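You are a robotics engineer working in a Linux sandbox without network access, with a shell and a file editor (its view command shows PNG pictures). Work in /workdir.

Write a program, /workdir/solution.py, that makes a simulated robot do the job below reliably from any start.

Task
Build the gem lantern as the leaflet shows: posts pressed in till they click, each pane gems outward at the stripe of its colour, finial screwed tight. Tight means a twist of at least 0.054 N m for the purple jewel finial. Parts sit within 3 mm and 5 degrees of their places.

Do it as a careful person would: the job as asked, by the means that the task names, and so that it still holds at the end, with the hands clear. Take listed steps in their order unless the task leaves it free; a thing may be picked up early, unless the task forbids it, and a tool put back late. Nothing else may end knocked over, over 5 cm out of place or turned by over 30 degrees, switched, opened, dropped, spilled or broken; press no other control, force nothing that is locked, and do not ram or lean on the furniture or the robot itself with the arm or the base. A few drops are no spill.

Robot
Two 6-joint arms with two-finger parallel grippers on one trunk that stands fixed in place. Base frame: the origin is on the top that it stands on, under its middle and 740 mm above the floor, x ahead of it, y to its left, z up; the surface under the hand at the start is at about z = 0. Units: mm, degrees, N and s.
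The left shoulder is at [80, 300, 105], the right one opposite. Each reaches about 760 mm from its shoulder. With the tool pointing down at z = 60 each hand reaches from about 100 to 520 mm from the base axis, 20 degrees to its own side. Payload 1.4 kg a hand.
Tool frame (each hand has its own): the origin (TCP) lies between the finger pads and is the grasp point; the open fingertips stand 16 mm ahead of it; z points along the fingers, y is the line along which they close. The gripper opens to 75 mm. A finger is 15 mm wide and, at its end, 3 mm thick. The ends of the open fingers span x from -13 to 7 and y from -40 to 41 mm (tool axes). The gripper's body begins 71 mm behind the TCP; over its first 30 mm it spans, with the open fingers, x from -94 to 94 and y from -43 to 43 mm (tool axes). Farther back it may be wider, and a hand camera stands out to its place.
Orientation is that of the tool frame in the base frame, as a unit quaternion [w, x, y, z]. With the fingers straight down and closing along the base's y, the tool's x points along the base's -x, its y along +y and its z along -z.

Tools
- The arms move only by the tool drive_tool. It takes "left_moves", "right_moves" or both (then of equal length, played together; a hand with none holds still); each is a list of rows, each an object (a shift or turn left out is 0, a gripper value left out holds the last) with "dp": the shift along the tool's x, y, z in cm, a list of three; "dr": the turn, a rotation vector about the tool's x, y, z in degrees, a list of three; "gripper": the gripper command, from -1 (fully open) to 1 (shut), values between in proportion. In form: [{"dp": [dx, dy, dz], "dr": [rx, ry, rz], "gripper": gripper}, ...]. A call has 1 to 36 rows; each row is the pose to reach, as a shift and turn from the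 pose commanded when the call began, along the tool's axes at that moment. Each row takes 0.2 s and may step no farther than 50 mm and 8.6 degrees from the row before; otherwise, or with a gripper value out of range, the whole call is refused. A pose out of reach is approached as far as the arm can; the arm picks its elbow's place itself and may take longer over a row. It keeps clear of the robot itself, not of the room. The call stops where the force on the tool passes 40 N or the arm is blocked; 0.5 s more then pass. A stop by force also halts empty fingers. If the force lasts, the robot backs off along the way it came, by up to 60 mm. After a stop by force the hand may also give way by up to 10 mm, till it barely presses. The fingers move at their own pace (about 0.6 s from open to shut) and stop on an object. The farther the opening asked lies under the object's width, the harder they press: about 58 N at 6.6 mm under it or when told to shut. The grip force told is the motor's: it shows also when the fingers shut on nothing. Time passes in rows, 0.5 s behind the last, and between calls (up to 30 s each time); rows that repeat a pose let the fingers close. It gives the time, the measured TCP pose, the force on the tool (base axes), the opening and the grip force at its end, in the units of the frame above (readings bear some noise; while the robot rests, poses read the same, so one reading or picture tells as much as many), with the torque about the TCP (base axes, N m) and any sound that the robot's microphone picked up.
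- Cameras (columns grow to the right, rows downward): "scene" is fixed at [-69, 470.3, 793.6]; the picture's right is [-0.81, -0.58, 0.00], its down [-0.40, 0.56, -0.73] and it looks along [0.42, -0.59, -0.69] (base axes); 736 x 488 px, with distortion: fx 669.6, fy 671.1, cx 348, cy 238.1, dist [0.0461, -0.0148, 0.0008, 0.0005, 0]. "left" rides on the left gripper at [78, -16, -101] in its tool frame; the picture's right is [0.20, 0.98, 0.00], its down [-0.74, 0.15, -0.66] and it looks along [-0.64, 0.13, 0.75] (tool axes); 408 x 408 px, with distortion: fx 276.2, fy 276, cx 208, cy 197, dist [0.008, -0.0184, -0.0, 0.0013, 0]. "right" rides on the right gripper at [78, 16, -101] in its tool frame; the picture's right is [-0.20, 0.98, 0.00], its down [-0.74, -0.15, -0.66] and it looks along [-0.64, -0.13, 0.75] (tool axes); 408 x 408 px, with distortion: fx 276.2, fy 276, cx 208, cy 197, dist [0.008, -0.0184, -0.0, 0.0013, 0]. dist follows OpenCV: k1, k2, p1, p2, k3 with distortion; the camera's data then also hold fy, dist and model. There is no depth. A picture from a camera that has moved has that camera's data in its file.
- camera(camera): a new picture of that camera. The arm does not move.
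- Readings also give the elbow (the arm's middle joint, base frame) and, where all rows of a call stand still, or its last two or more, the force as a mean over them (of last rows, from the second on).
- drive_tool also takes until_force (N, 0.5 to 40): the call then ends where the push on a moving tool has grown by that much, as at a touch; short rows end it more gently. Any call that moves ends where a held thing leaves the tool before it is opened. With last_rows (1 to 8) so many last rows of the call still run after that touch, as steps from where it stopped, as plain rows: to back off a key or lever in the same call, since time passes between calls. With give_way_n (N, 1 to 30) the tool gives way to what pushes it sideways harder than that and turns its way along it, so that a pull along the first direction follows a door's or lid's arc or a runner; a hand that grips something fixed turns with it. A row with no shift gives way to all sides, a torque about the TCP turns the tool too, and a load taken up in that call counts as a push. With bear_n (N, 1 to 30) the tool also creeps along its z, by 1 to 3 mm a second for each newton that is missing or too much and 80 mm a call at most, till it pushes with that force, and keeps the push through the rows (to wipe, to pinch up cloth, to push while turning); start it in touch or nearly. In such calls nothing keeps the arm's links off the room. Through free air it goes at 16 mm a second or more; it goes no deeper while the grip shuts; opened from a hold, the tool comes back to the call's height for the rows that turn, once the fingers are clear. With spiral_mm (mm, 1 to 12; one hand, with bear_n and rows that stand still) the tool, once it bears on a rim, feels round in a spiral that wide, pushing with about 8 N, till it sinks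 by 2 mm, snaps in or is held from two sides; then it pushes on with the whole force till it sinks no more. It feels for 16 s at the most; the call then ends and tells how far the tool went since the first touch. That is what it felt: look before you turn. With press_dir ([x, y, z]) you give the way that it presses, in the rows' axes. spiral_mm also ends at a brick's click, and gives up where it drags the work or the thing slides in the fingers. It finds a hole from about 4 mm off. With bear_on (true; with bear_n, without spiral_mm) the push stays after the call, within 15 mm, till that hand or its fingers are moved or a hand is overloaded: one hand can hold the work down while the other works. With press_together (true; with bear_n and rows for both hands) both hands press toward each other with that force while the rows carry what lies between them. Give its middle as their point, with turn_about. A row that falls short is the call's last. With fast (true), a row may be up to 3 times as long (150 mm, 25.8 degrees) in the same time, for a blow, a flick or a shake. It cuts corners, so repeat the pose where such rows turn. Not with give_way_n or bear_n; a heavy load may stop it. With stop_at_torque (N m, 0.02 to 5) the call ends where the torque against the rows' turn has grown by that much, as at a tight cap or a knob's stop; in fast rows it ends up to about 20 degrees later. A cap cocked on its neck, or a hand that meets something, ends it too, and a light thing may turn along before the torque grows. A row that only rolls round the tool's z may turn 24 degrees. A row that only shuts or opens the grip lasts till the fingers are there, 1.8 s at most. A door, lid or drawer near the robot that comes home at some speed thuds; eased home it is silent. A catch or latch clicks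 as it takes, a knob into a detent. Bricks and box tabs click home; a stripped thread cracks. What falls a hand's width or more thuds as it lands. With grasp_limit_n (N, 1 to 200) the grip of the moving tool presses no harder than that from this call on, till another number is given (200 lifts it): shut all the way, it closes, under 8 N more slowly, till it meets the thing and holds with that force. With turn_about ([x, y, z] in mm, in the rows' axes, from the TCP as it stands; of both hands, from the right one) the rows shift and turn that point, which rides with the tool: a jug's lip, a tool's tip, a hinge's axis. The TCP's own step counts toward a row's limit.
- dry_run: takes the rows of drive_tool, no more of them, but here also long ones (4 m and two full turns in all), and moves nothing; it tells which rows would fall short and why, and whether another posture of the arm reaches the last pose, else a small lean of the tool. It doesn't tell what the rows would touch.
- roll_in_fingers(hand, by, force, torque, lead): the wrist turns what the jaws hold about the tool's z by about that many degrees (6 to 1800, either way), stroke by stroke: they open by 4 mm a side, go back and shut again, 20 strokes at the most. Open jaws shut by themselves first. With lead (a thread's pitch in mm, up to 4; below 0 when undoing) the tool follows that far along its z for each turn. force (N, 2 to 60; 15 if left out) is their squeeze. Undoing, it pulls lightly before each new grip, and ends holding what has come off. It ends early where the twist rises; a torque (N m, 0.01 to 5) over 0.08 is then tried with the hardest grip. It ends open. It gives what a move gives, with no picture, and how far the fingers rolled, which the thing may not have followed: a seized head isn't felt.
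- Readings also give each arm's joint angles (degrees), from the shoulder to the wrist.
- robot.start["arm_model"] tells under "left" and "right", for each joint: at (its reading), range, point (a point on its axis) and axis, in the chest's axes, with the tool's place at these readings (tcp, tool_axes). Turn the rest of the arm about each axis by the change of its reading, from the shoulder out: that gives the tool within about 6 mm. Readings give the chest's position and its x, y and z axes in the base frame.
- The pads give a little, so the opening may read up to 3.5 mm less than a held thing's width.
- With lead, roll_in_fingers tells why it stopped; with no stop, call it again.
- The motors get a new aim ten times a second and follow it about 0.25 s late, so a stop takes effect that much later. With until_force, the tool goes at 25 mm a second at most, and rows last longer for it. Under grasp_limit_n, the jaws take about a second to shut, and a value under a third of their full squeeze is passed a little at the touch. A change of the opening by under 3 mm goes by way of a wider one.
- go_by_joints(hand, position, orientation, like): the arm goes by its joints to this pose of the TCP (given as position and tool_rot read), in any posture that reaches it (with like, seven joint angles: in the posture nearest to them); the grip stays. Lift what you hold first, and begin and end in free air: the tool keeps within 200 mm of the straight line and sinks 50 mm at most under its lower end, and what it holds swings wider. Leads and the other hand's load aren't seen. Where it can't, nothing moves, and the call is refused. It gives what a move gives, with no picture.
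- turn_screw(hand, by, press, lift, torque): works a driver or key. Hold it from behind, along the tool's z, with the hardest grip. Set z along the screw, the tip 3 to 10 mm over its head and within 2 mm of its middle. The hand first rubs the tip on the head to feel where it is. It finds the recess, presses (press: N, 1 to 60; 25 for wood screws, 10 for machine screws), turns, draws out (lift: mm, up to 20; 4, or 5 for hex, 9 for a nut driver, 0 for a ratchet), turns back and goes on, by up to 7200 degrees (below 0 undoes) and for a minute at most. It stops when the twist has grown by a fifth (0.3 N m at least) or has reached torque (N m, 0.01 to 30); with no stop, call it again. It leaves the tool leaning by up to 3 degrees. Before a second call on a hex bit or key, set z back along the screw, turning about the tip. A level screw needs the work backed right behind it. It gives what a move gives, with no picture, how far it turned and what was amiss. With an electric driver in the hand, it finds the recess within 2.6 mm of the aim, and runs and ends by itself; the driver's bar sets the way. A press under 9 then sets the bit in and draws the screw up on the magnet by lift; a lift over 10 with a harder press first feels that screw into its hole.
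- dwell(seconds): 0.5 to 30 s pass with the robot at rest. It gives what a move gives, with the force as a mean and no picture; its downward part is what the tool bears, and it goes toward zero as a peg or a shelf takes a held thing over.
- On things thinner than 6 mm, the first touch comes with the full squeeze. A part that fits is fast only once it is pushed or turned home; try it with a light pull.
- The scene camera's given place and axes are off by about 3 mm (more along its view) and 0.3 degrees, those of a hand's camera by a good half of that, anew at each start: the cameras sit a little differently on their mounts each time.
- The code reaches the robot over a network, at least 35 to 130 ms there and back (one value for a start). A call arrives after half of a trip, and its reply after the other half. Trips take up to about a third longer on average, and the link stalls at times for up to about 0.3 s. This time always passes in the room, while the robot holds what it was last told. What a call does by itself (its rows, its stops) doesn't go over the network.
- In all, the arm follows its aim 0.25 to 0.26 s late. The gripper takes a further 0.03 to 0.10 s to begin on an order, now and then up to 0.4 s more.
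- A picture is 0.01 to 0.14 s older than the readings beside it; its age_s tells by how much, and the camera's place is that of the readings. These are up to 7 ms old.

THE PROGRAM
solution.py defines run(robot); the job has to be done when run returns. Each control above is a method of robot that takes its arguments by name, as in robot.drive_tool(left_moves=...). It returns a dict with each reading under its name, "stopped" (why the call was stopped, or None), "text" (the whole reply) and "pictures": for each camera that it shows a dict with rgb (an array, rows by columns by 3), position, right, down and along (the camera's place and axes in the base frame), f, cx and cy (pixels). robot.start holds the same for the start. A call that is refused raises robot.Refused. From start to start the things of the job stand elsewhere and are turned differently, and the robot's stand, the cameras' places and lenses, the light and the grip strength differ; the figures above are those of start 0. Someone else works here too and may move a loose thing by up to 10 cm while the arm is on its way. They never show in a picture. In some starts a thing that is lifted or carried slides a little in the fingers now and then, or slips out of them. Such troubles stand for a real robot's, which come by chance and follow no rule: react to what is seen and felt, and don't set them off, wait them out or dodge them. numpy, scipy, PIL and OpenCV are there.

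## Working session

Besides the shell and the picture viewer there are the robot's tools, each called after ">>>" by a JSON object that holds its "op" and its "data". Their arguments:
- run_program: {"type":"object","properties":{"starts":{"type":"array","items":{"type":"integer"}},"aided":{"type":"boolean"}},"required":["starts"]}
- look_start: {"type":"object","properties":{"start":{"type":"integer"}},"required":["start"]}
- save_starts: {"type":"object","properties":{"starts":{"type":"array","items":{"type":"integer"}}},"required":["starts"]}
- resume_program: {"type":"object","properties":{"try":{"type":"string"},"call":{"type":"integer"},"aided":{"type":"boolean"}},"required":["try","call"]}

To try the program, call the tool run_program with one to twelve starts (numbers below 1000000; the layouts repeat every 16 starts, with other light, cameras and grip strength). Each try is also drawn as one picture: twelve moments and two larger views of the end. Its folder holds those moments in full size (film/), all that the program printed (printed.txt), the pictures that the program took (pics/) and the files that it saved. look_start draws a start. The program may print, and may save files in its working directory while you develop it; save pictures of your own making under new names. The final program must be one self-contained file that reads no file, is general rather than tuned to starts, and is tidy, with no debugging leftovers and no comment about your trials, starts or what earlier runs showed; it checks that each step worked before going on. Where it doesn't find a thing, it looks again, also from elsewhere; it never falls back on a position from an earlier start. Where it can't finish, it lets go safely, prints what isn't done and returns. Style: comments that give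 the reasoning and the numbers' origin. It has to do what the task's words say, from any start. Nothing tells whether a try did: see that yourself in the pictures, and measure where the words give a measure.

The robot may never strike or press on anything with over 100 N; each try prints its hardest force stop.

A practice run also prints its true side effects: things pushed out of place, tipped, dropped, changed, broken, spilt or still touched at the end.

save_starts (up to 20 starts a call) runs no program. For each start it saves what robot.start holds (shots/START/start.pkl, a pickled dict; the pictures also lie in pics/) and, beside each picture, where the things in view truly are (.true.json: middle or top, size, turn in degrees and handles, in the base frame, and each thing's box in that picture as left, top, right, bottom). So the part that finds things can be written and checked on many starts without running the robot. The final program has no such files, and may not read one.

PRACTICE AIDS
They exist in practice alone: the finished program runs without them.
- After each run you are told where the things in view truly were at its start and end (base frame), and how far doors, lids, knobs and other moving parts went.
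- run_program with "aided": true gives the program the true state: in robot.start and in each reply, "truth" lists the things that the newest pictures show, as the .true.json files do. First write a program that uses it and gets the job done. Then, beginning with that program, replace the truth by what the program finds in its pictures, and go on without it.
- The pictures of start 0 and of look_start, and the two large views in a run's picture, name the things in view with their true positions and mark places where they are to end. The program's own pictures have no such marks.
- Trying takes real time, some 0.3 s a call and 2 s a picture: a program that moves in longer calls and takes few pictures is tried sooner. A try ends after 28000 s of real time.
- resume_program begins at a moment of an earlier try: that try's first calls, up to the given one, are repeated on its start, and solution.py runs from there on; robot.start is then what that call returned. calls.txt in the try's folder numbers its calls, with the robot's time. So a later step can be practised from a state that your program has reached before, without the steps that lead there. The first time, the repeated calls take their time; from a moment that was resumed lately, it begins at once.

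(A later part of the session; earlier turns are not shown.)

View /workdir/tmp/sc1.png

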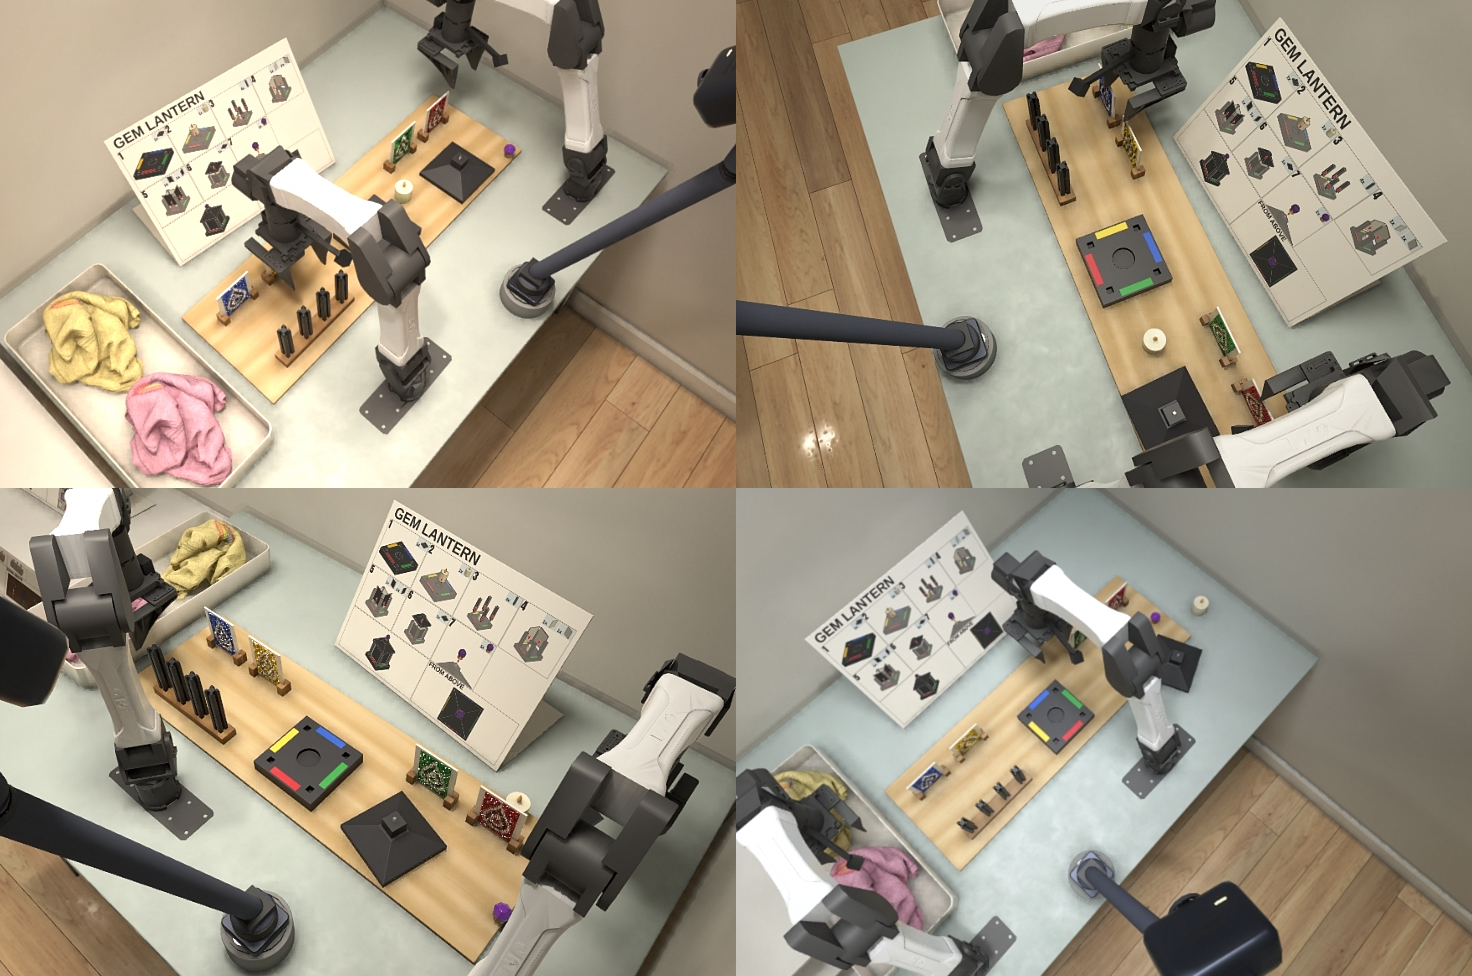

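View /workdir/tmp/sc2.png

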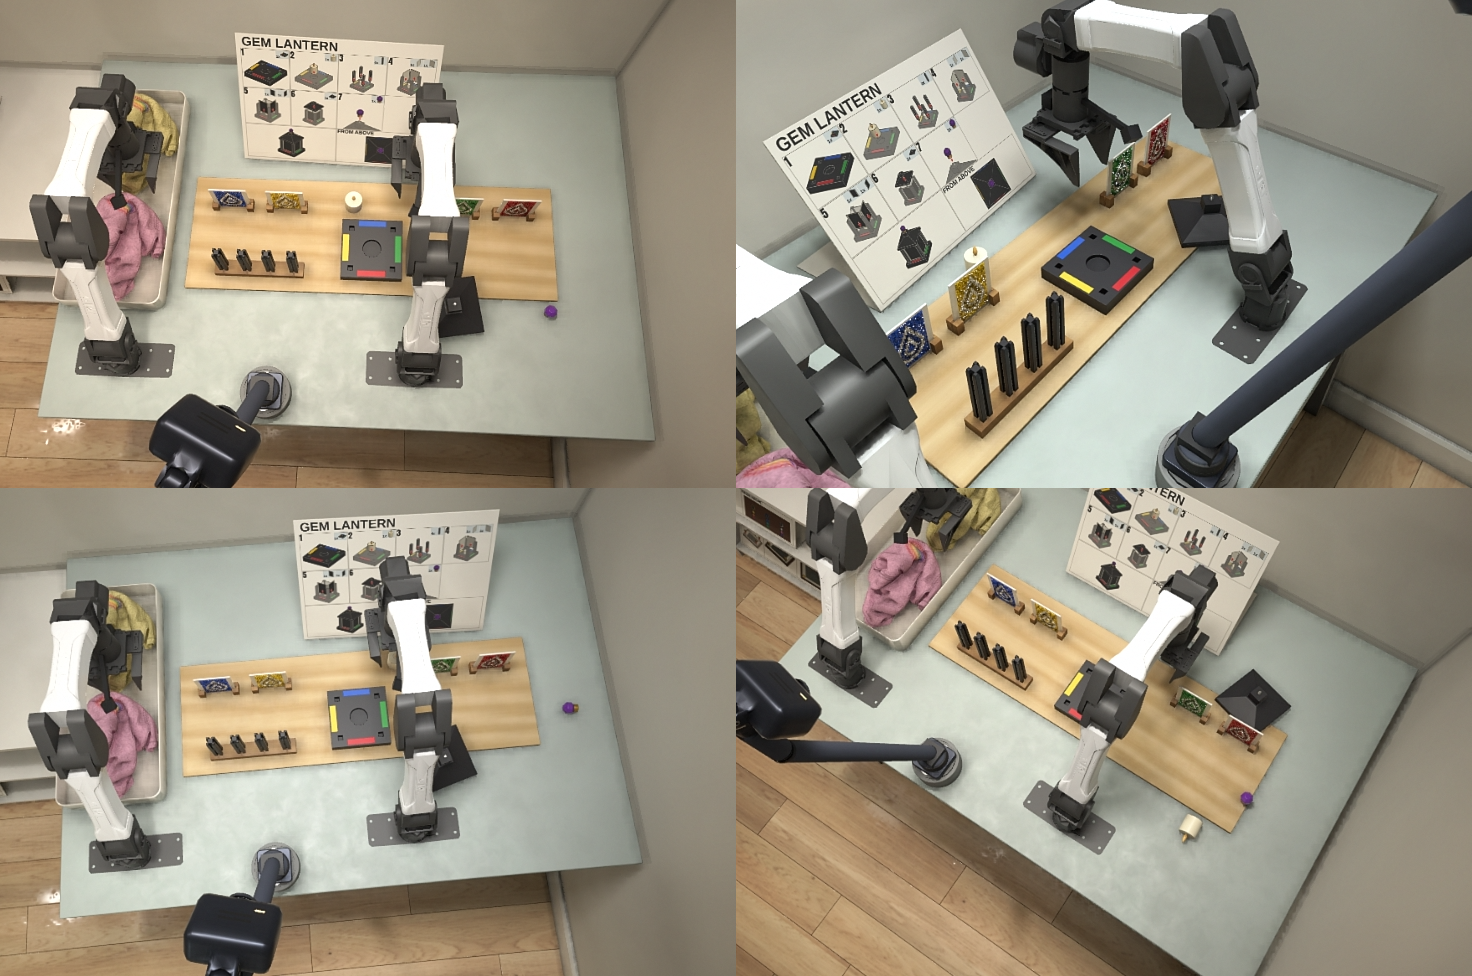

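View /workdir/tmp/sc3.png

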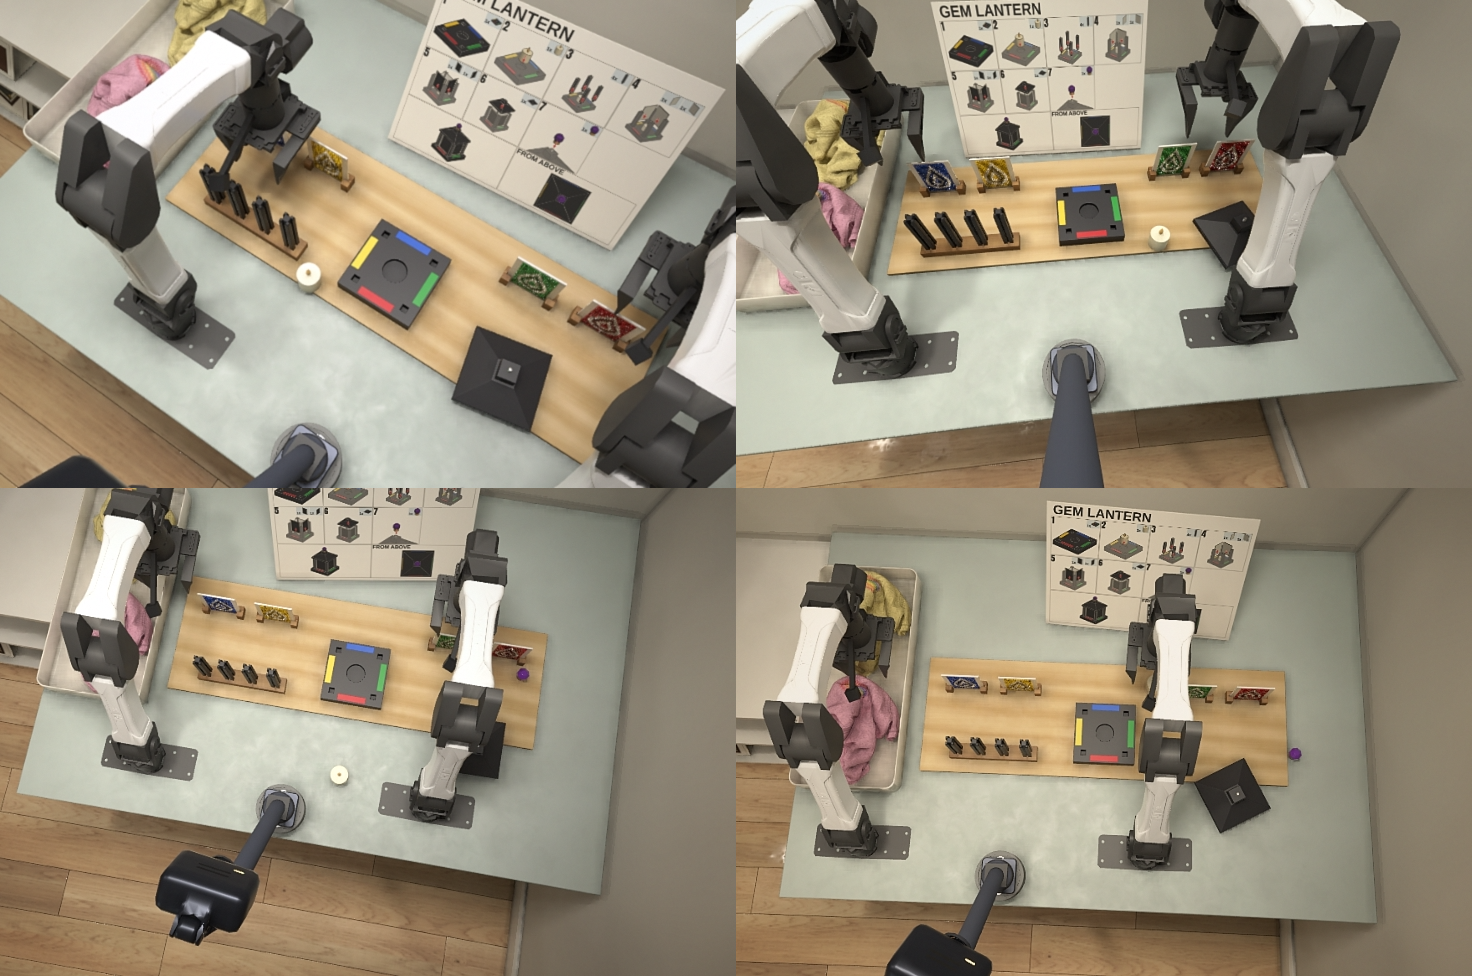

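```bash
cd /workdir; cat > solution.py <<'E'
import numpy as np, os, sys, time
def run(robot):
    print(os.getcwd(), os.listdir('.'), sys.version, os.cpu_count())
    print([a for a in dir(robot) if not a.startswith('_')])
    t=time.time()
    r=robot.drive_tool(right_moves=[{"dp":[1,0,-1]},{"dp":[2,0,-2]}])
    print(time.time()-t, r.keys(), list(r['pictures'].keys()))
    print(r['text'])
    print(r.get('truth'))
    t=time.time()
    r=robot.camera(camera='right')
    print(time.time()-t, r.keys(), list(r['pictures'].keys()))
    print(r['text'])
    print(r.get('truth'))
    r=robot.dry_run(right_moves=[{"dp":[0,0,-10]},{"dp":[2,0,-20]}])
    print(r)
    r=robot.dwell(seconds=1)
    print(r['text'])
    r=robot.go_by_joints(hand='right',position=[380,-200,250],orientation=[0.5,0,0.866,0])
    print(r['text'])
    r=robot.camera(camera='right')
    r=robot.camera(camera='scene')
E
```

```text
(no output)
```

>>> {"op": "run_program", "data": {"starts": [0], "aided": true}}

```text
start 0: the program ran to its end; ended at 4 s after 7 calls; force stops 0; side effects: none; picture: runs/002_start0/film.png
truly, at the start (base frame, mm): battery candle middle [415.0, -174.0, 38.0], turned 106.0 degrees; blue gem pane middle [403.0, 105.0, 58.0], turned -90.0 degrees; yellow gem pane middle [403.0, -15.0, 58.0], turned -90.0 degrees; green gem pane middle [403.0, -395.0, 58.0], turned -90.0 degrees; red gem pane middle [403.0, -515.0, 58.0], turned -90.0 degrees; black lantern roof middle [219.0, -448.0, 40.0], turned -41.0 degrees; grooved corner post middle [260.0, 110.0, 70.0], turned -90.0 degrees; grooved corner post middle [260.0, 60.0, 70.0], turned -90.0 degrees; grooved corner post middle [260.0, 10.0, 70.0], turned -90.0 degrees; grooved corner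 post middle [260.0, -40.0, 70.0], turned -90.0 degrees; white washing basket middle [415.0, 340.0, 30.0], turned -90.0 degrees; pink t-shirt middle [314.0, 335.0, 36.0], its own corners (two of the hem, then the upper outer ends) [[307.0, 399.0, 5.0], [294.0, 367.0, 6.0], [333.0, 257.0, 5.0], [282.0, 413.0, 6.0]], the middle of its top edge [346.0, 394.0, 37.0], 20% lying open; black lantern plinth middle [310.0, -205.0, 21.0], turned -90.0 degrees; lantern project board middle [345.0, -205.0, 16.0], turned -90.0 degrees; yellow t-shirt middle [558.0, 335.0, 36.0], its own corners (two of the hem, then the upper outer ends) [[551.0, 399.0, 5.0], [538.0, 367.0, 6.0], [577.0, 257.0, 5.0], [526.0, 413.0, 6.0]], the middle of its top edge [590.0, 394.0, 37.0], 20% lying open; gem lantern leaflet middle [636.0, -110.0, 133.0], turned -89.0 degrees
truly, at the end (base frame, mm): battery candle middle [415.0, -174.0, 38.0], turned 106.0 degrees; blue gem pane middle [403.0, 105.0, 58.0], turned -90.0 degrees; yellow gem pane middle [403.0, -15.0, 58.0], turned -90.0 degrees; green gem pane middle [403.0, -395.0, 58.0], turned -90.0 degrees; red gem pane middle [403.0, -515.0, 58.0], turned -90.0 degrees; black lantern roof middle [219.0, -448.0, 40.0], turned -41.0 degrees; grooved corner post middle [260.0, 110.0, 70.0], turned -90.0 degrees; grooved corner post middle [260.0, 60.0, 70.0], turned -90.0 degrees; grooved corner post middle [260.0, 10.0, 70.0], turned -90.0 degrees; grooved corner post middle [260.0, -40.0, 70.0], turned -90.0 degrees; purple jewel finial middle [236.0, -593.0, 25.0], turned 171.0 degrees; white washing basket middle [415.0, 340.0, 30.0], turned -90.0 degrees; pink t-shirt middle [314.0, 335.0, 36.0], its own corners (two of the hem, then the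 upper outer ends) [[307.0, 399.0, 5.0], [294.0, 367.0, 6.0], [333.0, 257.0, 5.0], [282.0, 413.0, 6.0]], the middle of its top edge [346.0, 394.0, 37.0], 20% lying open; yellow t-shirt middle [558.0, 335.0, 36.0], its own corners (two of the hem, then the upper outer ends) [[551.0, 399.0, 5.0], [538.0, 367.0, 6.0], [577.0, 257.0, 5.0], [526.0, 413.0, 6.0]], the middle of its top edge [590.0, 394.0, 37.0], 20% lying open; black lantern plinth middle [310.0, -205.0, 21.0], turned -90.0 degrees; lantern project board middle [345.0, -205.0, 16.0], turned -90.0 degrees
.0], [319.0, 245.0, 23.0], [410.0, 350.0, 48.0], [294.0, 429.0, 12.0]], 'top_z': 102.0, 'own_corners': [[307.0, 399.0, 5.0], [294.0, 367.0, 6.0], [333.0, 257.0, 5.0], [282.0, 413.0, 6.0]], 'lies_open': 0.2, 'neck': [346.0, 394.0, 37.0]}, {'name': 'black lantern plinth', 'centre': [310.0, -205.0, 21.0], 'size': [132.0, 132.0, 24.0], 'yaw': -90.0, 'tilt': 0, 'foot_top_z': [9.0, 33.0]}, {'name': 'lantern project board', 'centre': [345.0, -205.0, 16.0], 'size': [800.0, 260.0, 31.0], 'yaw': -90.0, 'tilt': 0, 'foot_top_z': [0.0, 31.0]}, {'name': 'yellow t-shirt', 'centre': [558.0, 335.0, 36.0], 'corners': [[423.0, 343.0, 6.0], [563.0, 245.0, 23.0], [654.0, 350.0, 48.0], [538.0, 429.0, 12.0]], 'top_z': 102.0, 'own_corners': [[551.0, 399.0, 5.0], [538.0, 367.0, 6.0], [577.0, 257.0, 5.0], [526.0, 413.0, 6.0]], 'lies_open': 0.2, 'neck': [590.0, 394.0, 37.0]}, {'name': 'gem lantern leaflet', 'centre': [636.0, -110.0, 133.0], 'size': [420.0, 193.0, 265.0], 'yaw': -89.0, 'tilt': 0, 'foot_top_z': [0.0, 265.0]}], 'pictures': {}}
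time_s: 2.7
left_position: [398.0, 297.5, 133.5]
left_tool_rot: [0.001, -0.001, 1.0, -0.003]
left_contact_force: [0.2, -0.6, -0.1]
left_mean force: [0.26, 0.18, -0.22]
left_ft_torque: [0.03, 0.0, -0.03]
left_width: 75.3
left_gripper_force: 0.2
left_joint angles: [0.3, 24.9, 0.0, 72.2, 82.8, 89.7, 0.3]
left_elbow: [191.2, 298.9, 342.0]
right_position: [379.4, -297.6, 149.5]
right_tool_rot: [0.002, 0.0, 1.0, 0.002]
right_contact_force: [1.1, 0.0, -0.6]
right_mean force: [0.87, -0.11, -0.09]
right_ft_torque: [0.0, 0.01, 0.02]
right_width: 75.2
right_gripper_force: 0.1
right_joint angles: [0.3, 20.7, 0.0, 74.4, 84.7, 89.8, 0.3]
right_elbow: [173.1, -301.1, 353.6]
chest position: [0.2, 0.0, 105.0]
chest axes: [[1.0, 0.0, 0.0], [0.0, 1.0, 0.0], [0.0, 0.0, 1.0]]
time_s: 3.9
left_position: [398.0, 297.5, 133.5]
left_tool_rot: [0.001, -0.001, 1.0, -0.003]
left_contact_force: [0.6, -0.7, 0.4]
left_ft_torque: [-0.03, -0.02, 0.02]
left_width: 75.3
left_gripper_force: 0.1
left_joint angles: [0.3, 24.9, 0.0, 72.2, 82.8, 89.7, 0.3]
left_elbow: [191.2, 298.9, 342.0]
right_position: [379.9, -200.0, 249.7]
right_tool_rot: [0.498, -0.002, 0.867, 0.001]
right_contact_force: [-0.4, 0.6, 0.9]
right_ft_torque: [-0.04, 0.06, -0.03]
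right_width: 75.2
right_gripper_force: 0.1
right_joint angles: [26.7, -23.2, 0.0, 112.3, 34.0, 112.7, 14.0]
right_elbow: [-13.4, -340.4, 348.6]
chest position: [0.2, 0.0, 105.0]
chest axes: [[1.0, 0.0, 0.0], [0.0, 1.0, 0.0], [0.0, 0.0, 1.0]]
```

```bash
cd /workdir; ls -R runs/002_start0 | head -50; cat runs/002_start0/calls.txt; cut -c1-900 runs/002_start0/printed.txt | grep -v ^left_ | head -50
```

```text
runs/002_start0:
calls.txt
film
film.png
pics
printed.txt
solution.py

runs/002_start0/film:
00_0s.png
01_0s.png
02_0s.png
03_4s.png
04_4s.png
05_4s.png
06_4s.png
07_4s.png
08_4s.png
09_4s.png
10_4s.png
11_4s.png

runs/002_start0/pics:
000_left.json
000_left.png
000_right.json
000_right.png
000_scene.json
000_scene.png
002_right.json
002_right.png
006_right.json
006_right.png
007_scene.json
007_scene.png
1 1.0 s drive_tool
2 1.0 s camera
3 1.1 s dry_run
4 2.7 s dwell
5 3.9 s go_by_joints
6 4.0 s camera
7 4.1 s camera
/workdir/runs/002_start0 ['.link', 'solution.py', 'printed.txt', 'pics'] 3.13.15 (main, Aug  5 2026, 12:25:43) [GCC 15.3.0] 2
['Refused', 'start']
0.54374098777771 dict_keys(['stopped', 'text', 'time_s', 'left_position', 'left_tool_rot', 'left_contact_force', 'left_ft_torque', 'left_width', 'left_gripper_force', 'left_joint angles', 'left_elbow', 'right_position', 'right_tool_rot', 'right_contact_force', 'right_ft_torque', 'right_width', 'right_gripper_force', 'right_joint angles', 'right_elbow', "right joints allow a turn about the tool's z of", 'chest position', 'chest axes', 'truth', 'pictures']) []
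time_s: 1.0
right_position: [379.3, -297.6, 149.5]
right_tool_rot: [0.001, 0.0, 1.0, 0.002]
right_contact_force: [0.0, -0.2, -0.3]
right_ft_torque: [-0.03, -0.04, 0.02]
right_width: 75.2
right_gripper_force: 0.1
right_joint angles: [0.3, 20.7, 0.0, 74.4, 84.8, 89.8, 0.3]
right_elbow: [173.1, -301.1, 353.6]
right joints allow a turn about the tool's z of: [120.0, -120.0]
chest position: [0.2, 0.0, 105.0]
chest axes: [[1.0, 0.0, 0.0], [0.0, 1.0, 0.0], [0.0, 0.0, 1.0]]
[{'name': 'battery candle', 'centre': [415.0, -174.0, 38.0], 'size': [38.0, 38.0, 57.0], 'yaw': 106.0, 'tilt': 0, 'foot_top_z': [9.0, 66.0]}, {'name': 'blue gem pane', 'centre': [403.0, 105.0, 58.0], 'size': [79.0, 4.0, 98.0], 'yaw': -90.0, 'tilt': 2, 'foot_top_z': [9.0, 107.0]}, {'name': 'yellow gem pane', 'centre': [403.0, -15.0, 58.0], 'size': [79.0, 4.0, 98.0], 'yaw': -90.0, 'tilt': 2, 'foot_top_z': [9.0, 107.0]}, {'name': 'green gem pane', 'centre': [403.0, -395.0, 58.0], 'size': [79.0, 4.0, 98.0], 'yaw': -90.0, 'tilt': 2, 'foot_top_z': [9.0, 107.0]}, {'name': 'red gem pane', 'centre': [403.0, -515.0, 58.0], 'size': [79.0, 4.0, 98.0], 'yaw': -90.0, 'tilt': 2, 'foot_top_z': [9.0, 107.0]}, {'name': 'black lantern roof', 'centre': [219.0, -448.0, 40.0], 'size': [120.0, 120.0, 62.0], 'yaw': -41.0, 'tilt': 0, 'foot_top_z': [9.0, 71.0]}, {'name': 'grooved corner post', 'centre': [260.0, 1
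0.4513509273529053 dict_keys(['stopped', 'text', 'taken', 'truth', 'pictures']) ['right']
taken
[{'name': 'battery candle', 'centre': [415.0, -174.0, 38.0], 'size': [38.0, 38.0, 57.0], 'yaw': 106.0, 'tilt': 0, 'foot_top_z': [9.0, 66.0]}, {'name': 'blue gem pane', 'centre': [403.0, 105.0, 58.0], 'size': [79.0, 4.0, 98.0], 'yaw': -90.0, 'tilt': 2, 'foot_top_z': [9.0, 107.0]}, {'name': 'yellow gem pane', 'centre': [403.0, -15.0, 58.0], 'size': [79.0, 4.0, 98.0], 'yaw': -90.0, 'tilt': 2, 'foot_top_z': [9.0, 107.0]}, {'name': 'green gem pane', 'centre': [403.0, -395.0, 58.0], 'size': [79.0, 4.0, 98.0], 'yaw': -90.0, 'tilt': 2, 'foot_top_z': [9.0, 107.0]}, {'name': 'red gem pane', 'centre': [403.0, -515.0, 58.0], 'size': [79.0, 4.0, 98.0], 'yaw': -90.0, 'tilt': 2, 'foot_top_z': [9.0, 107.0]}, {'name': 'black lantern roof', 'centre': [219.0, -448.0, 40.0], 'size': [120.0, 120.0, 62.0], 'yaw': -41.0, 'tilt': 0, 'foot_top_z': [9.0, 71.0]}, {'name': 'grooved corner post', 'centre': [260.0, 1
{'stopped': None, 'text': 'right hand would fall short: row 1, 2 (row 1: joint 4 at its end (1 is at the shoulder); short by 88.0 mm and 0.0 degrees; no clear posture reaches the last pose from here)', 'right hand would fall short': 'row 1, 2 (row 1: joint 4 at its end (1 is at the shoulder); short by 88.0 mm and 0.0 degrees; no clear posture reaches the last pose from here)', 'truth': [{'name': 'battery candle', 'centre': [415.0, -174.0, 38.0], 'size': [38.0, 38.0, 57.0], 'yaw': 106.0, 'tilt': 0, 'foot_top_z': [9.0, 66.0]}, {'name': 'blue gem pane', 'centre': [403.0, 105.0, 58.0], 'size': [79.0, 4.0, 98.0], 'yaw': -90.0, 'tilt': 2, 'foot_top_z': [9.0, 107.0]}, {'name': 'yellow gem pane', 'centre': [403.0, -15.0, 58.0], 'size': [79.0, 4.0, 98.0], 'yaw': -90.0, 'tilt': 2, 'foot_top_z': [9.0, 107.0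]}, {'name': 'green gem pane', 'centre': [403.0, -395.0, 58.0], 'size': [79.0, 4.0, 98.0], 'y
time_s: 2.7
right_position: [379.4, -297.6, 149.5]
right_tool_rot: [0.002, 0.0, 1.0, 0.002]
right_contact_force: [1.1, 0.0, -0.6]
right_mean force: [0.87, -0.11, -0.09]
right_ft_torque: [0.0, 0.01, 0.02]
right_width: 75.2
right_gripper_force: 0.1
right_joint angles: [0.3, 20.7, 0.0, 74.4, 84.7, 89.8, 0.3]
right_elbow: [173.1, -301.1, 353.6]
chest position: [0.2, 0.0, 105.0]
chest axes: [[1.0, 0.0, 0.0], [0.0, 1.0, 0.0], [0.0, 0.0, 1.0]]
time_s: 3.9
right_position: [379.9, -200.0, 249.7]
right_tool_rot: [0.498, -0.002, 0.867, 0.001]
right_contact_force: [-0.4, 0.6, 0.9]
right_ft_torque: [-0.04, 0.06, -0.03]
right_width: 75.2
right_gripper_force: 0.1
right_joint angles: [26.7, -23.2, 0.0, 112.3, 34.0, 112.7, 14.0]
right_elbow: [-13.4, -340.4, 348.6]
chest position: [0.2, 0.0, 105.0]
chest axes: [[1.0, 0.0, 0.0], [0.0, 1.0, 0.0], [0.0, 0.0, 1.0]]
```

View /workdir/runs/002_start0/film.png

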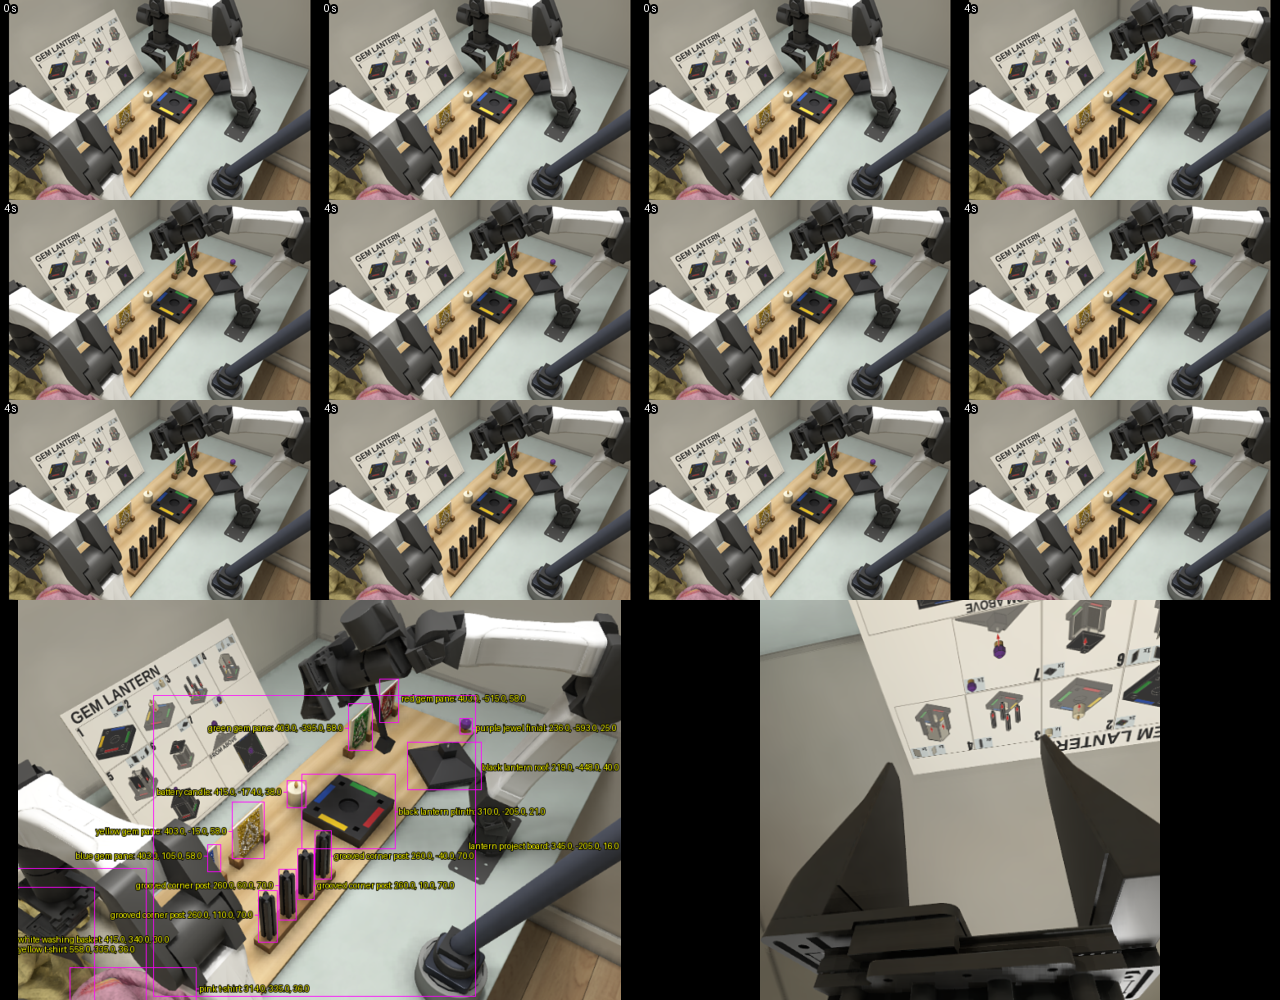

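```bash
mkdir -p /workdir/dev; cd /workdir/dev; cat > k.py <<'E'
import numpy as np, cv2, pickle
from scipy.spatial.transform import Rotation as Rot
def rv(v): return Rot.from_rotvec(np.radians(np.asarray(v,float))).as_matrix()
def rz(a): return rv([0,0,a])
def ry(a): return rv([0,a,0])
def rx(a): return rv([a,0,0])
def torv(R): return np.degrees(Rot.from_matrix(R).as_rotvec())
def pose(R=None,p=(0,0,0)):
    T=np.eye(4)
    if R is not None: T[:3,:3]=R
    T[:3,3]=p; return T
def inv(T): return pose(T[:3,:3].T,-T[:3,:3].T@T[:3,3])
def app(T,P): return np.asarray(P,float)@T[:3,:3].T+T[:3,3]
DOWN=np.diag([-1.,1,-1])
SIDE={'left':1,'right':-1}
L1=264.0;L2=252.24;OFF=13.76;L3=74.0;L4=166.5;TX=44.0
LIM=np.array([[-148,173],[-88,118],[2,175],[-88,88],[2,178],[-118,118]],float)
def fk(hand,q):
    s=-SIDE[hand]
    T=pose(rz(s*q[0]),[60.2,300*SIDE[hand],105])@pose(ry(q[1]),[20,0,0])@pose(ry(q[2]-OFF),[0,0,L1])@pose(ry(q[3]+OFF),[0,0,L2])
    T=T@pose(rx(s*(q[4]-90)),[0,0,L3])@pose(rz(s*q[5]))@pose(None,[TX,0,L4])
    return T
def ik(hand,T):
    s=-SIDE[hand]
    W=app(T,[-TX,0,-L4])-[60.2,300*SIDE[hand],105]
    a=np.degrees(np.arctan2(W[1],W[0]))
    R=rz(-a)@T[:3,:3]
    b=np.degrees(np.arcsin(np.clip(-R[1,2],-1,1)))
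    pit=np.degrees(np.arctan2(R[0,2],R[2,2]))%360
    c=np.degrees(np.arctan2(R[1,0],R[1,1]))
    r=np.hypot(W[0],W[1])-20-L3*np.sin(np.radians(pit)); h=W[2]-L3*np.cos(np.radians(pit))
    ce=(r*r+h*h-L1*L1-L2*L2)/(2*L1*L2)
    if abs(ce)>1: return None
    e=np.arccos(ce)
    q1=np.degrees(np.arctan2(r,h)-np.arctan2(L2*np.sin(e),L1+L2*np.cos(e)))
    q2=np.degrees(e)+OFF
    return np.array([s*a,q1,q2,pit-q1-q2,90+s*b,s*c])
def margin(q):
    return -99 if q is None else min((q-LIM[:,0]).min(),(LIM[:,1]-q).min())
def readT(r,h):
    q=r[h+'_tool_rot']; return pose(Rot.from_quat([q[1],q[2],q[3],q[0]]).as_matrix(),r[h+'_position'])
def readq(r,h): return np.delete(np.array(r[h+'_joint angles']),2)
def quat(R):
    q=Rot.from_matrix(R).as_quat(); return [float(q[3]),float(q[0]),float(q[1]),float(q[2])]
def camT(p):
    R=np.array([p['right'],p['down'],p['along']],float).T
    U,_,V=np.linalg.svd(R); return pose(U@V,p['position'])
def orient(yaw=0,pitch=0,roll=0):
    "tool down, then pitched forward, then yawed; roll about tool z"
    return rz(yaw)@ry(-pitch)@DOWN@rz(roll)
E
python3 - <<'E'
import sys; sys.path.insert(0,'/workdir/dev')
from k import *
np.set_printoptions(precision=3,suppress=True)
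Ts={'left':[],'right':[]}
for s in range(16):
    d=pickle.load(open(f'/workdir/shots/{s}/start.pkl','rb'))
    for h in SIDE:
        T=readT(d,h);q=readq(d,h);F=fk(h,q)
        D=inv(T)@F
        if s in(0,2,6,7): print(s,h,D[:3,3],torv(D[:3,:3]),ik(h,T)-q,d['chest position'])
        C=inv(T)@camT(d['pictures'][h]);Ts[h].append(C)
    p=d['pictures']['right'];print(s,p['f'],p['cx'],p['cy'],p['dist'],d['pictures']['left']['cx'],d['pictures']['scene']['cx'],d['pictures']['scene']['dist'],d['chest position'],d['left_contact_force'],d['right_contact_force'])
for h in SIDE: print(np.mean(Ts[h],0),np.std(Ts[h],0).max())
print(fk('right',[26.7, -23.2, 112.3, 34.0, 112.7, 14.0]))
E
```

```text
0 left [-0.307  0.309  0.26 ] [-0.029  0.015  0.015] [ 0.032 -0.086  0.062  0.008 -0.029  0.047] [0.2, 0.0, 105.0]
0 right [-0.493 -0.203  0.   ] [ 0.028 -0.07  -0.015] [ 0.017 -0.052  0.087  0.035 -0.028  0.032] [0.2, 0.0, 105.0]
0 276.2 208.0 197.0 [ 0.008 -0.018 -0.     0.001  0.   ] 208.0 348.0 [ 0.046 -0.015  0.001  0.001  0.   ] [0.2, 0.0, 105.0] [0.3, -0.3, 0.1] [-0.4, 0.4, -0.6]
1 276.2 208.0 197.0 [ 0.008 -0.018 -0.     0.001  0.   ] 208.0 348.0 [ 0.046 -0.015  0.001  0.001  0.   ] [0.1, 0.0, 105.0] [-0.3, 0.4, -0.2] [-1.2, 0.0, -1.1]
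2 left [-0.381 -0.157  0.335] [-0.029  0.001  0.015] [-0.038 -0.088  0.051  0.036 -0.029 -0.023] [0.1, -0.1, 105.1]
2 right [-0.193  0.278  0.401] [ 0.034  0.01  -0.014] [-0.08   0.054 -0.149  0.118 -0.027 -0.066] [0.1, -0.1, 105.1]
2 276.2 208.0 197.0 [ 0.008 -0.018 -0.     0.001  0.   ] 208.0 348.0 [ 0.046 -0.015  0.001  0.001  0.   ] [0.1, -0.1, 105.1] [0.5, 1.0, 0.7] [-0.2, 0.8, -0.5]
3 276.2 208.0 197.0 [ 0.008 -0.018 -0.     0.001  0.   ] 208.0 348.0 [ 0.046 -0.015  0.001  0.001  0.   ] [0.0, -0.1, 105.0] [-1.2, 0.5, 0.3] [-0.3, 0.2, 0.9]
4 276.2 208.0 197.0 [ 0.008 -0.018 -0.     0.001  0.   ] 208.0 348.0 [ 0.046 -0.015  0.001  0.001  0.   ] [0.1, 0.0, 105.1] [0.4, 0.2, 0.0] [0.7, -0.2, 0.6]
5 276.2 208.0 197.0 [ 0.008 -0.018 -0.     0.001  0.   ] 208.0 348.0 [ 0.046 -0.015  0.001  0.001  0.   ] [-0.0, -0.1, 104.8] [0.6, 0.1, 0.0] [0.5, -0.4, 0.6]
6 left [ 0.079 -0.21   0.249] [-0.001 -0.008  0.029] [-0.013  0.056 -0.115  0.064  0.006  0.015] [-0.1, 0.1, 104.9]
6 right [-0.176  0.257  0.294] [ 0.029  0.016 -0.015] [-0.053 -0.054  0.008  0.03  -0.029 -0.038] [-0.1, 0.1, 104.9]
6 276.2 208.0 197.0 [ 0.008 -0.018 -0.     0.001  0.   ] 208.0 348.0 [ 0.046 -0.015  0.001  0.001  0.   ] [-0.1, 0.1, 104.9] [-0.9, -0.2, -0.1] [0.8, -0.8, 1.2]
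7 left [-0.081 -0.263  0.044] [-0.027  0.045  0.015] [-0.053 -0.066  0.077 -0.056 -0.027 -0.038] [0.0, -0.1, 105.0]
7 right [-0.015 -0.124 -0.105] [ 0.015 -0.014 -0.029] [ 0.009  0.008  0.015 -0.009 -0.015  0.038] [0.0, -0.1, 105.0]
7 276.2 208.0 197.0 [ 0.008 -0.018 -0.     0.001  0.   ] 208.0 348.0 [ 0.046 -0.015  0.001  0.001  0.   ] [0.0, -0.1, 105.0] [-0.2, -0.4, -0.6] [0.0, 0.0, -0.1]
8 276.2 208.0 197.0 [ 0.008 -0.018 -0.     0.001  0.   ] 208.0 348.0 [ 0.046 -0.015  0.001  0.001  0.   ] [0.1, -0.1, 105.0] [0.1, 0.6, 0.4] [0.4, -0.2, 0.0]
9 276.2 208.0 197.0 [ 0.008 -0.018 -0.     0.001  0.   ] 208.0 348.0 [ 0.046 -0.015  0.001  0.001  0.   ] [-0.1, -0.0, 105.0] [-0.6, 0.3, -0.5] [0.4, 0.6, -0.1]
10 276.2 208.0 197.0 [ 0.008 -0.018 -0.     0.001  0.   ] 208.0 348.0 [ 0.046 -0.015  0.001  0.001  0.   ] [0.1, 0.1, 105.1] [-0.1, -0.4, -0.9] [-0.2, -0.6, 0.2]
11 276.2 208.0 197.0 [ 0.008 -0.018 -0.     0.001  0.   ] 208.0 348.0 [ 0.046 -0.015  0.001  0.001  0.   ] [-0.0, 0.1, 104.9] [-0.5, -0.2, 0.2] [0.6, 0.5, -0.9]
12 276.2 208.0 197.0 [ 0.008 -0.018 -0.     0.001  0.   ] 208.0 348.0 [ 0.046 -0.015  0.001  0.001  0.   ] [0.1, -0.1, 105.2] [0.2, 0.0, 0.8] [-0.8, 0.8, -0.1]
13 276.2 208.0 197.0 [ 0.008 -0.018 -0.     0.001  0.   ] 208.0 348.0 [ 0.046 -0.015  0.001  0.001  0.   ] [-0.2, -0.1, 105.1] [0.0, -0.2, 0.5] [0.6, 0.3, 0.4]
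14 276.2 208.0 197.0 [ 0.008 -0.018 -0.     0.001  0.   ] 208.0 348.0 [ 0.046 -0.015  0.001  0.001  0.   ] [0.1, -0.1, 104.9] [0.2, -0.4, 0.0] [0.0, -0.4, 0.1]
15 276.2 208.0 197.0 [ 0.008 -0.018 -0.     0.001  0.   ] 208.0 348.0 [ 0.046 -0.015  0.001  0.001  0.   ] [0.1, -0.0, 105.1] [-0.1, -0.7, 0.1] [0.0, 0.6, -0.2]
[[   0.203   -0.738   -0.643   77.342]
 [   0.979    0.152    0.133  -16.123]
 [  -0.      -0.657    0.754 -101.059]
 [   0.       0.       0.       1.   ]] 0.9304394240564646
[[  -0.203   -0.739   -0.643   77.559]
 [   0.979   -0.153   -0.133   16.195]
 [   0.      -0.657    0.754 -100.507]
 [   0.       0.       0.       1.   ]] 0.391198134161601
[[  -0.504   -0.004    0.864  380.204]
 [  -0.004    1.       0.002 -199.985]
 [  -0.864   -0.002   -0.504  249.187]
 [   0.       0.       0.       1.   ]]
```

```bash
cd /workdir/dev; cat > ex.py <<'E'
from k import *
import time
CAM={'right':pose(np.array([[-0.203,-0.739,-0.643],[0.979,-0.153,-0.133],[0,-0.657,0.754]]),[77.6,16.2,-100.6]),
     'left':pose(np.array([[0.203,-0.739,-0.643],[0.979,0.153,0.133],[0,-0.657,0.754]]),[77.6,-16.2,-100.6])}
class A:
    def __init__(s,robot,h):
        s.r=robot;s.h=h;s.last=robot.start;s.cmd=readT(robot.start,h);s.log=[];s.g=-1
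    def T(s): return readT(s.last,s.h)
    def rows(s,Ts,g=None,**kw):
        for i in range(0,len(Ts),36):
            rows=[]
            for T in Ts[i:i+36]:
                D=inv(s.cmd)@T; row={'dp':[float(x) for x in D[:3,3]/10],'dr':[float(x) for x in torv(D[:3,:3])]}
                if g is not None: row['gripper']=g
                rows.append(row)
            s.last=s.r.drive_tool(**{s.h+'_moves':rows},**kw); s.cmd=T
            if s.last['stopped']:
                print('STOP',s.last['stopped']); s.cmd=s.T(); break
        return s.last
    def goj(s,T,g=None):
        q0=ik(s.h,s.cmd);q1=ik(s.h,T)
        assert margin(q1)>0,(q1,)
        n=1
        while True:
            Ts=[fk(s.h,q0+(q1-q0)*t) for t in np.linspace(0,1,n+1)]
            if all(np.linalg.norm(a[:3,3]-b[:3,3])<35 and np.linalg.norm(torv(a[:3,:3].T@b[:3,:3]))<7.5 for a,b in zip(Ts,Ts[1:])): break
            n+=1
        return s.rows(Ts[1:]+[T],g)
    def line(s,T,step=20,g=None,hold=1,**kw):
        d=T[:3,3]-s.cmd[:3,3]; w=torv(T[:3,:3]@s.cmd[:3,:3].T)
        n=int(max(np.linalg.norm(d)/step,np.linalg.norm(w)/7.5))+1
        return s.rows([pose(rv(w*t)@s.cmd[:3,:3],s.cmd[:3,3]+d*t) for t in np.linspace(0,1,n+1)[1:]]+[T]*hold,g,**kw)
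    def pic(s,tag='',cam=None):
        r=s.r.camera(camera=cam or s.h);p=r['pictures'][cam or s.h]
        s.log.append(dict(tag=tag,pic=p,read={k:v for k,v in s.last.items() if k not in('pictures','text')},truth=r.get('truth'),hand=s.h,cam=cam or s.h))
        return p
    def show(s,tag=''):
        D=s.T();h=s.h;l=s.last
        print(tag,'t',l['time_s'],'pos',D[:3,3].round(1),'err',(D[:3,3]-s.cmd[:3,3]).round(1),torv(D[:3,:3]@s.cmd[:3,:3].T).round(2),'F',l[h+'_contact_force'],l.get(h+'_mean force',''),'M',l[h+'_ft_torque'],'w',l[h+'_width'],l[h+'_gripper_force'],l['stopped'] or '',{k:v for k,v in l.items() if not k.startswith(('left_','right_','chest')) and k not in('truth','pictures','text','stopped','time_s') and 'allow a turn' not in k})
    def save(s): pickle.dump(s.log,open(f'log_{s.h}.pkl','wb'))
def view(h,R,target,dist,px=(208,90)):
    d=np.array([(px[0]-208)/276,(px[1]-197)/276,1]);d*=dist/np.linalg.norm(d)
    return pose(R,np.array(target)-R@app(CAM[h],d))
E
cat > /workdir/solution.py <<'E'
import sys; sys.path.insert(0,'/workdir/dev')
from ex import *
def V():
    h='right'
    yield 'up',pose(orient(0,15),[380,-280,200])
    for y in (-250,-150,-50,30):
        yield 'leaf',view(h,orient(0,35),[640,y,195],175,(208,85))
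    for y in (30,-70,-170):
        yield 'leaf',view(h,orient(0,18),[592,y,115],200,(208,70))
    yield 'up',pose(orient(0,25),[420,-170,230])
    yield 'plinth',view(h,orient(0,0),[310,-205,33],250)
    yield 'plinth',view(h,orient(0,-15),[310,-205,33],190,(208,100))
    yield 'candle',view(h,orient(0,10),[415,-174,40],170)
    yield 'candle',view(h,orient(0,30),[415,-174,40],170,(208,120))
    yield 'up',pose(orient(20,25),[350,-170,220])
    yield 'post',view(h,orient(60,25),[260,-40,110],170)
    yield 'post',view(h,orient(80,40),[260,-40,100],190,(208,110))
    yield 'post',view(h,orient(45,40),[260,-40,120],160,(208,130))
    yield 'up',pose(orient(20,35),[350,-100,220])
    yield 'pane',view(h,orient(60,25),[403,-15,70],200)
    yield 'up',pose(orient(0,25),[350,-300,220])
    yield 'pane',view(h,orient(0,35),[403,-395,60],200,(208,100))
    yield 'pane',view(h,orient(-80,10),[403,-395,80],190,(208,100))
    yield 'roof',view(h,orient(-45,5),[219,-448,50],190,(208,100))
    yield 'finial',view(h,orient(-60,10),[236,-593,25],190,(208,100))
    yield 'finial',view(h,orient(-30,35),[236,-593,25],150,(208,110))
def run(robot):
    a=A(robot,'right')
    for t,T in V():
        a.goj(T);a.show(t)
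        if t!='up': a.pic(t)
    a.save()
if __name__=='__main__':
    for t,T in V():
        q=ik('right',T);print(t,T[:3,3].round(),app(T,CAM['right'][:3,3]).round(),None if q is None else q.round(),round(margin(q)))
E
cd /workdir; python3 solution.py
```

```text
up [ 380. -280.  200.] [ 279. -264.  277.] [ 4.  9. 77. 79. 91.  3.] 9
leaf [ 621. -255.  261.] [ 499. -239.  299.] None -99
leaf [ 621. -155.  261.] [ 499. -139.  299.] None -99
leaf [621. -55. 261.] [499. -39. 299.] None -99
leaf [621.  25. 261.] [499.  41. 299.] None -99
leaf [585.  25. 209.] [480.  41. 281.] None -99
leaf [585. -75. 209.] [480. -59. 281.] None -99
leaf [ 585. -175.  209.] [ 480. -159.  281.] None -99
up [ 420. -170.  230.] [ 307. -154.  288.] [22. 17. 61. 79. 99. 20.] 9
plinth [ 305. -204.  168.] [ 227. -188.  268.] [18.  8. 87. 86. 90. 18.] 2
plinth [ 338. -207.  104.] [ 289. -191.  221.] [14. 28. 79. 88. 86. 14.] 0
candle [ 425. -179.  102.] [ 332. -162.  188.] [18. 26. 77. 68. 93. 17.] 20
candle [ 394. -175.   89.] [ 276. -159.  137.] [ 23.   3. 112.  37. 101.  21.] 51
up [ 350. -170.  220.] [ 238. -193.  278.] [25. -0. 84. 72. 92.  4.] 16
post [261. -47. 173.] [ 190. -137.  231.] [51. -2. 96. 61. 86. -8.] 27
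post [253. -84. 158.] [ 216. -204.  186.] [ 39. -18. 117.  49.  65. -34.] 39
post [245. -57. 155.] [ 146. -133.  182.] [ 55. -19. 120.  40.  97.   8.] 48
up [ 350. -100.  220.] [ 231. -126.  258.] [ 38.  -2.  88.  60. 100.  15.] 28
pane [392. -40. 154.] [ 321. -129.  212.] [ 37.  21.  73.  62.  80. -22.] 26
up [ 350. -300.  220.] [ 237. -284.  278.] [ 0. -6. 89. 72. 90.  0.] 16
pane [ 358. -396.  133.] [ 237. -380.  171.] [-22. -12. 117.  42.  78. -18.] 46
pane [ 400. -391.  156.] [ 400. -296.  242.] [-17.  19.  74.  82.  99.  63.] 6
roof [ 219. -451.  126.] [ 170. -379.  220.] [-44.  -7. 110.  72.  90.   1.] 16
finial [ 232. -590.  101.] [ 199. -501.  187.] [-59.  15.  92.  63.  90.   1.] 25
finial [ 229. -594.   66.] [ 132. -519.  104.] [-66.  -2. 123.  29.  70. -31.] 52
```

```bash
cd /workdir; sed -i 's/orient(0,35),\[640,y,195\],175,(208,85)/orient(15,32),[640,y,195],185,(208,165)/; s/orient(0,18),\[592,y,115\],200,(208,70)/orient(15,24),[596,y,115],200,(208,165)/' solution.py; python3 solution.py | head -9
```

```text
up [ 380. -280.  200.] [ 279. -264.  277.] [ 4.  9. 77. 79. 91.  3.] 9
leaf [ 592. -258.  226.] [ 473. -273.  270.] None -99
leaf [ 592. -158.  226.] [ 473. -173.  270.] None -99
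leaf [592. -58. 226.] [473. -73. 270.] None -99
leaf [592.  22. 226.] [473.   7. 270.] None -99
leaf [540.  22. 160.] [428.   9. 221.] None -99
leaf [540. -78. 160.] [428. -91. 221.] None -99
leaf [ 540. -178.  160.] [ 428. -191.  221.] [14. 46. 32. 78. 90. -1.] 10
up [ 420. -170.  230.] [ 307. -154.  288.] [22. 17. 61. 79. 99. 20.] 9
```

```bash
cd /workdir; python3 - <<'E'
s=open('solution.py').read()
a=s.index("    for y in (-250");b=s.index("    yield 'up',pose(orient(0,25),[420")
s=s[:a]+'''    for y,yaw,p,d in ((-260,15,45,185),(-150,25,52,185),(-20,40,62,200)):
        yield 'leaf',view(h,orient(yaw,p),[640,y,195],d,(208,165))
    for y,yaw,p,d in ((10,40,42,220),(-130,20,32,205)):
        yield 'leaf',view(h,orient(yaw,p),[596,y,115],d,(208,150))
'''+s[b:]
open('solution.py','w').write(s)
E
python3 solution.py | head -7
```

```text
up [ 380. -280.  200.] [ 279. -264.  277.] [ 4.  9. 77. 79. 91.  3.] 9
leaf [ 586. -269.  214.] [ 460. -286.  230.] [  1.  30.  54.  51.  80. -10.] 37
leaf [ 587. -169.  207.] [ 465. -208.  208.] [11. 26. 67. 36. 79. -9.] 52
leaf [580. -61. 196.] [ 474. -129.  175.] [20. 26. 76. 17. 73. -9.] 71
leaf [527. -39. 157.] [ 421. -107.  180.] [27. 32. 64. 43. 82. -9.] 45
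leaf [ 536. -146.  164.] [ 418. -172.  208.] [18. 34. 55. 60. 89. -2.] 28
up [ 420. -170.  230.] [ 307. -154.  288.] [22. 17. 61. 79. 99. 20.] 9
```

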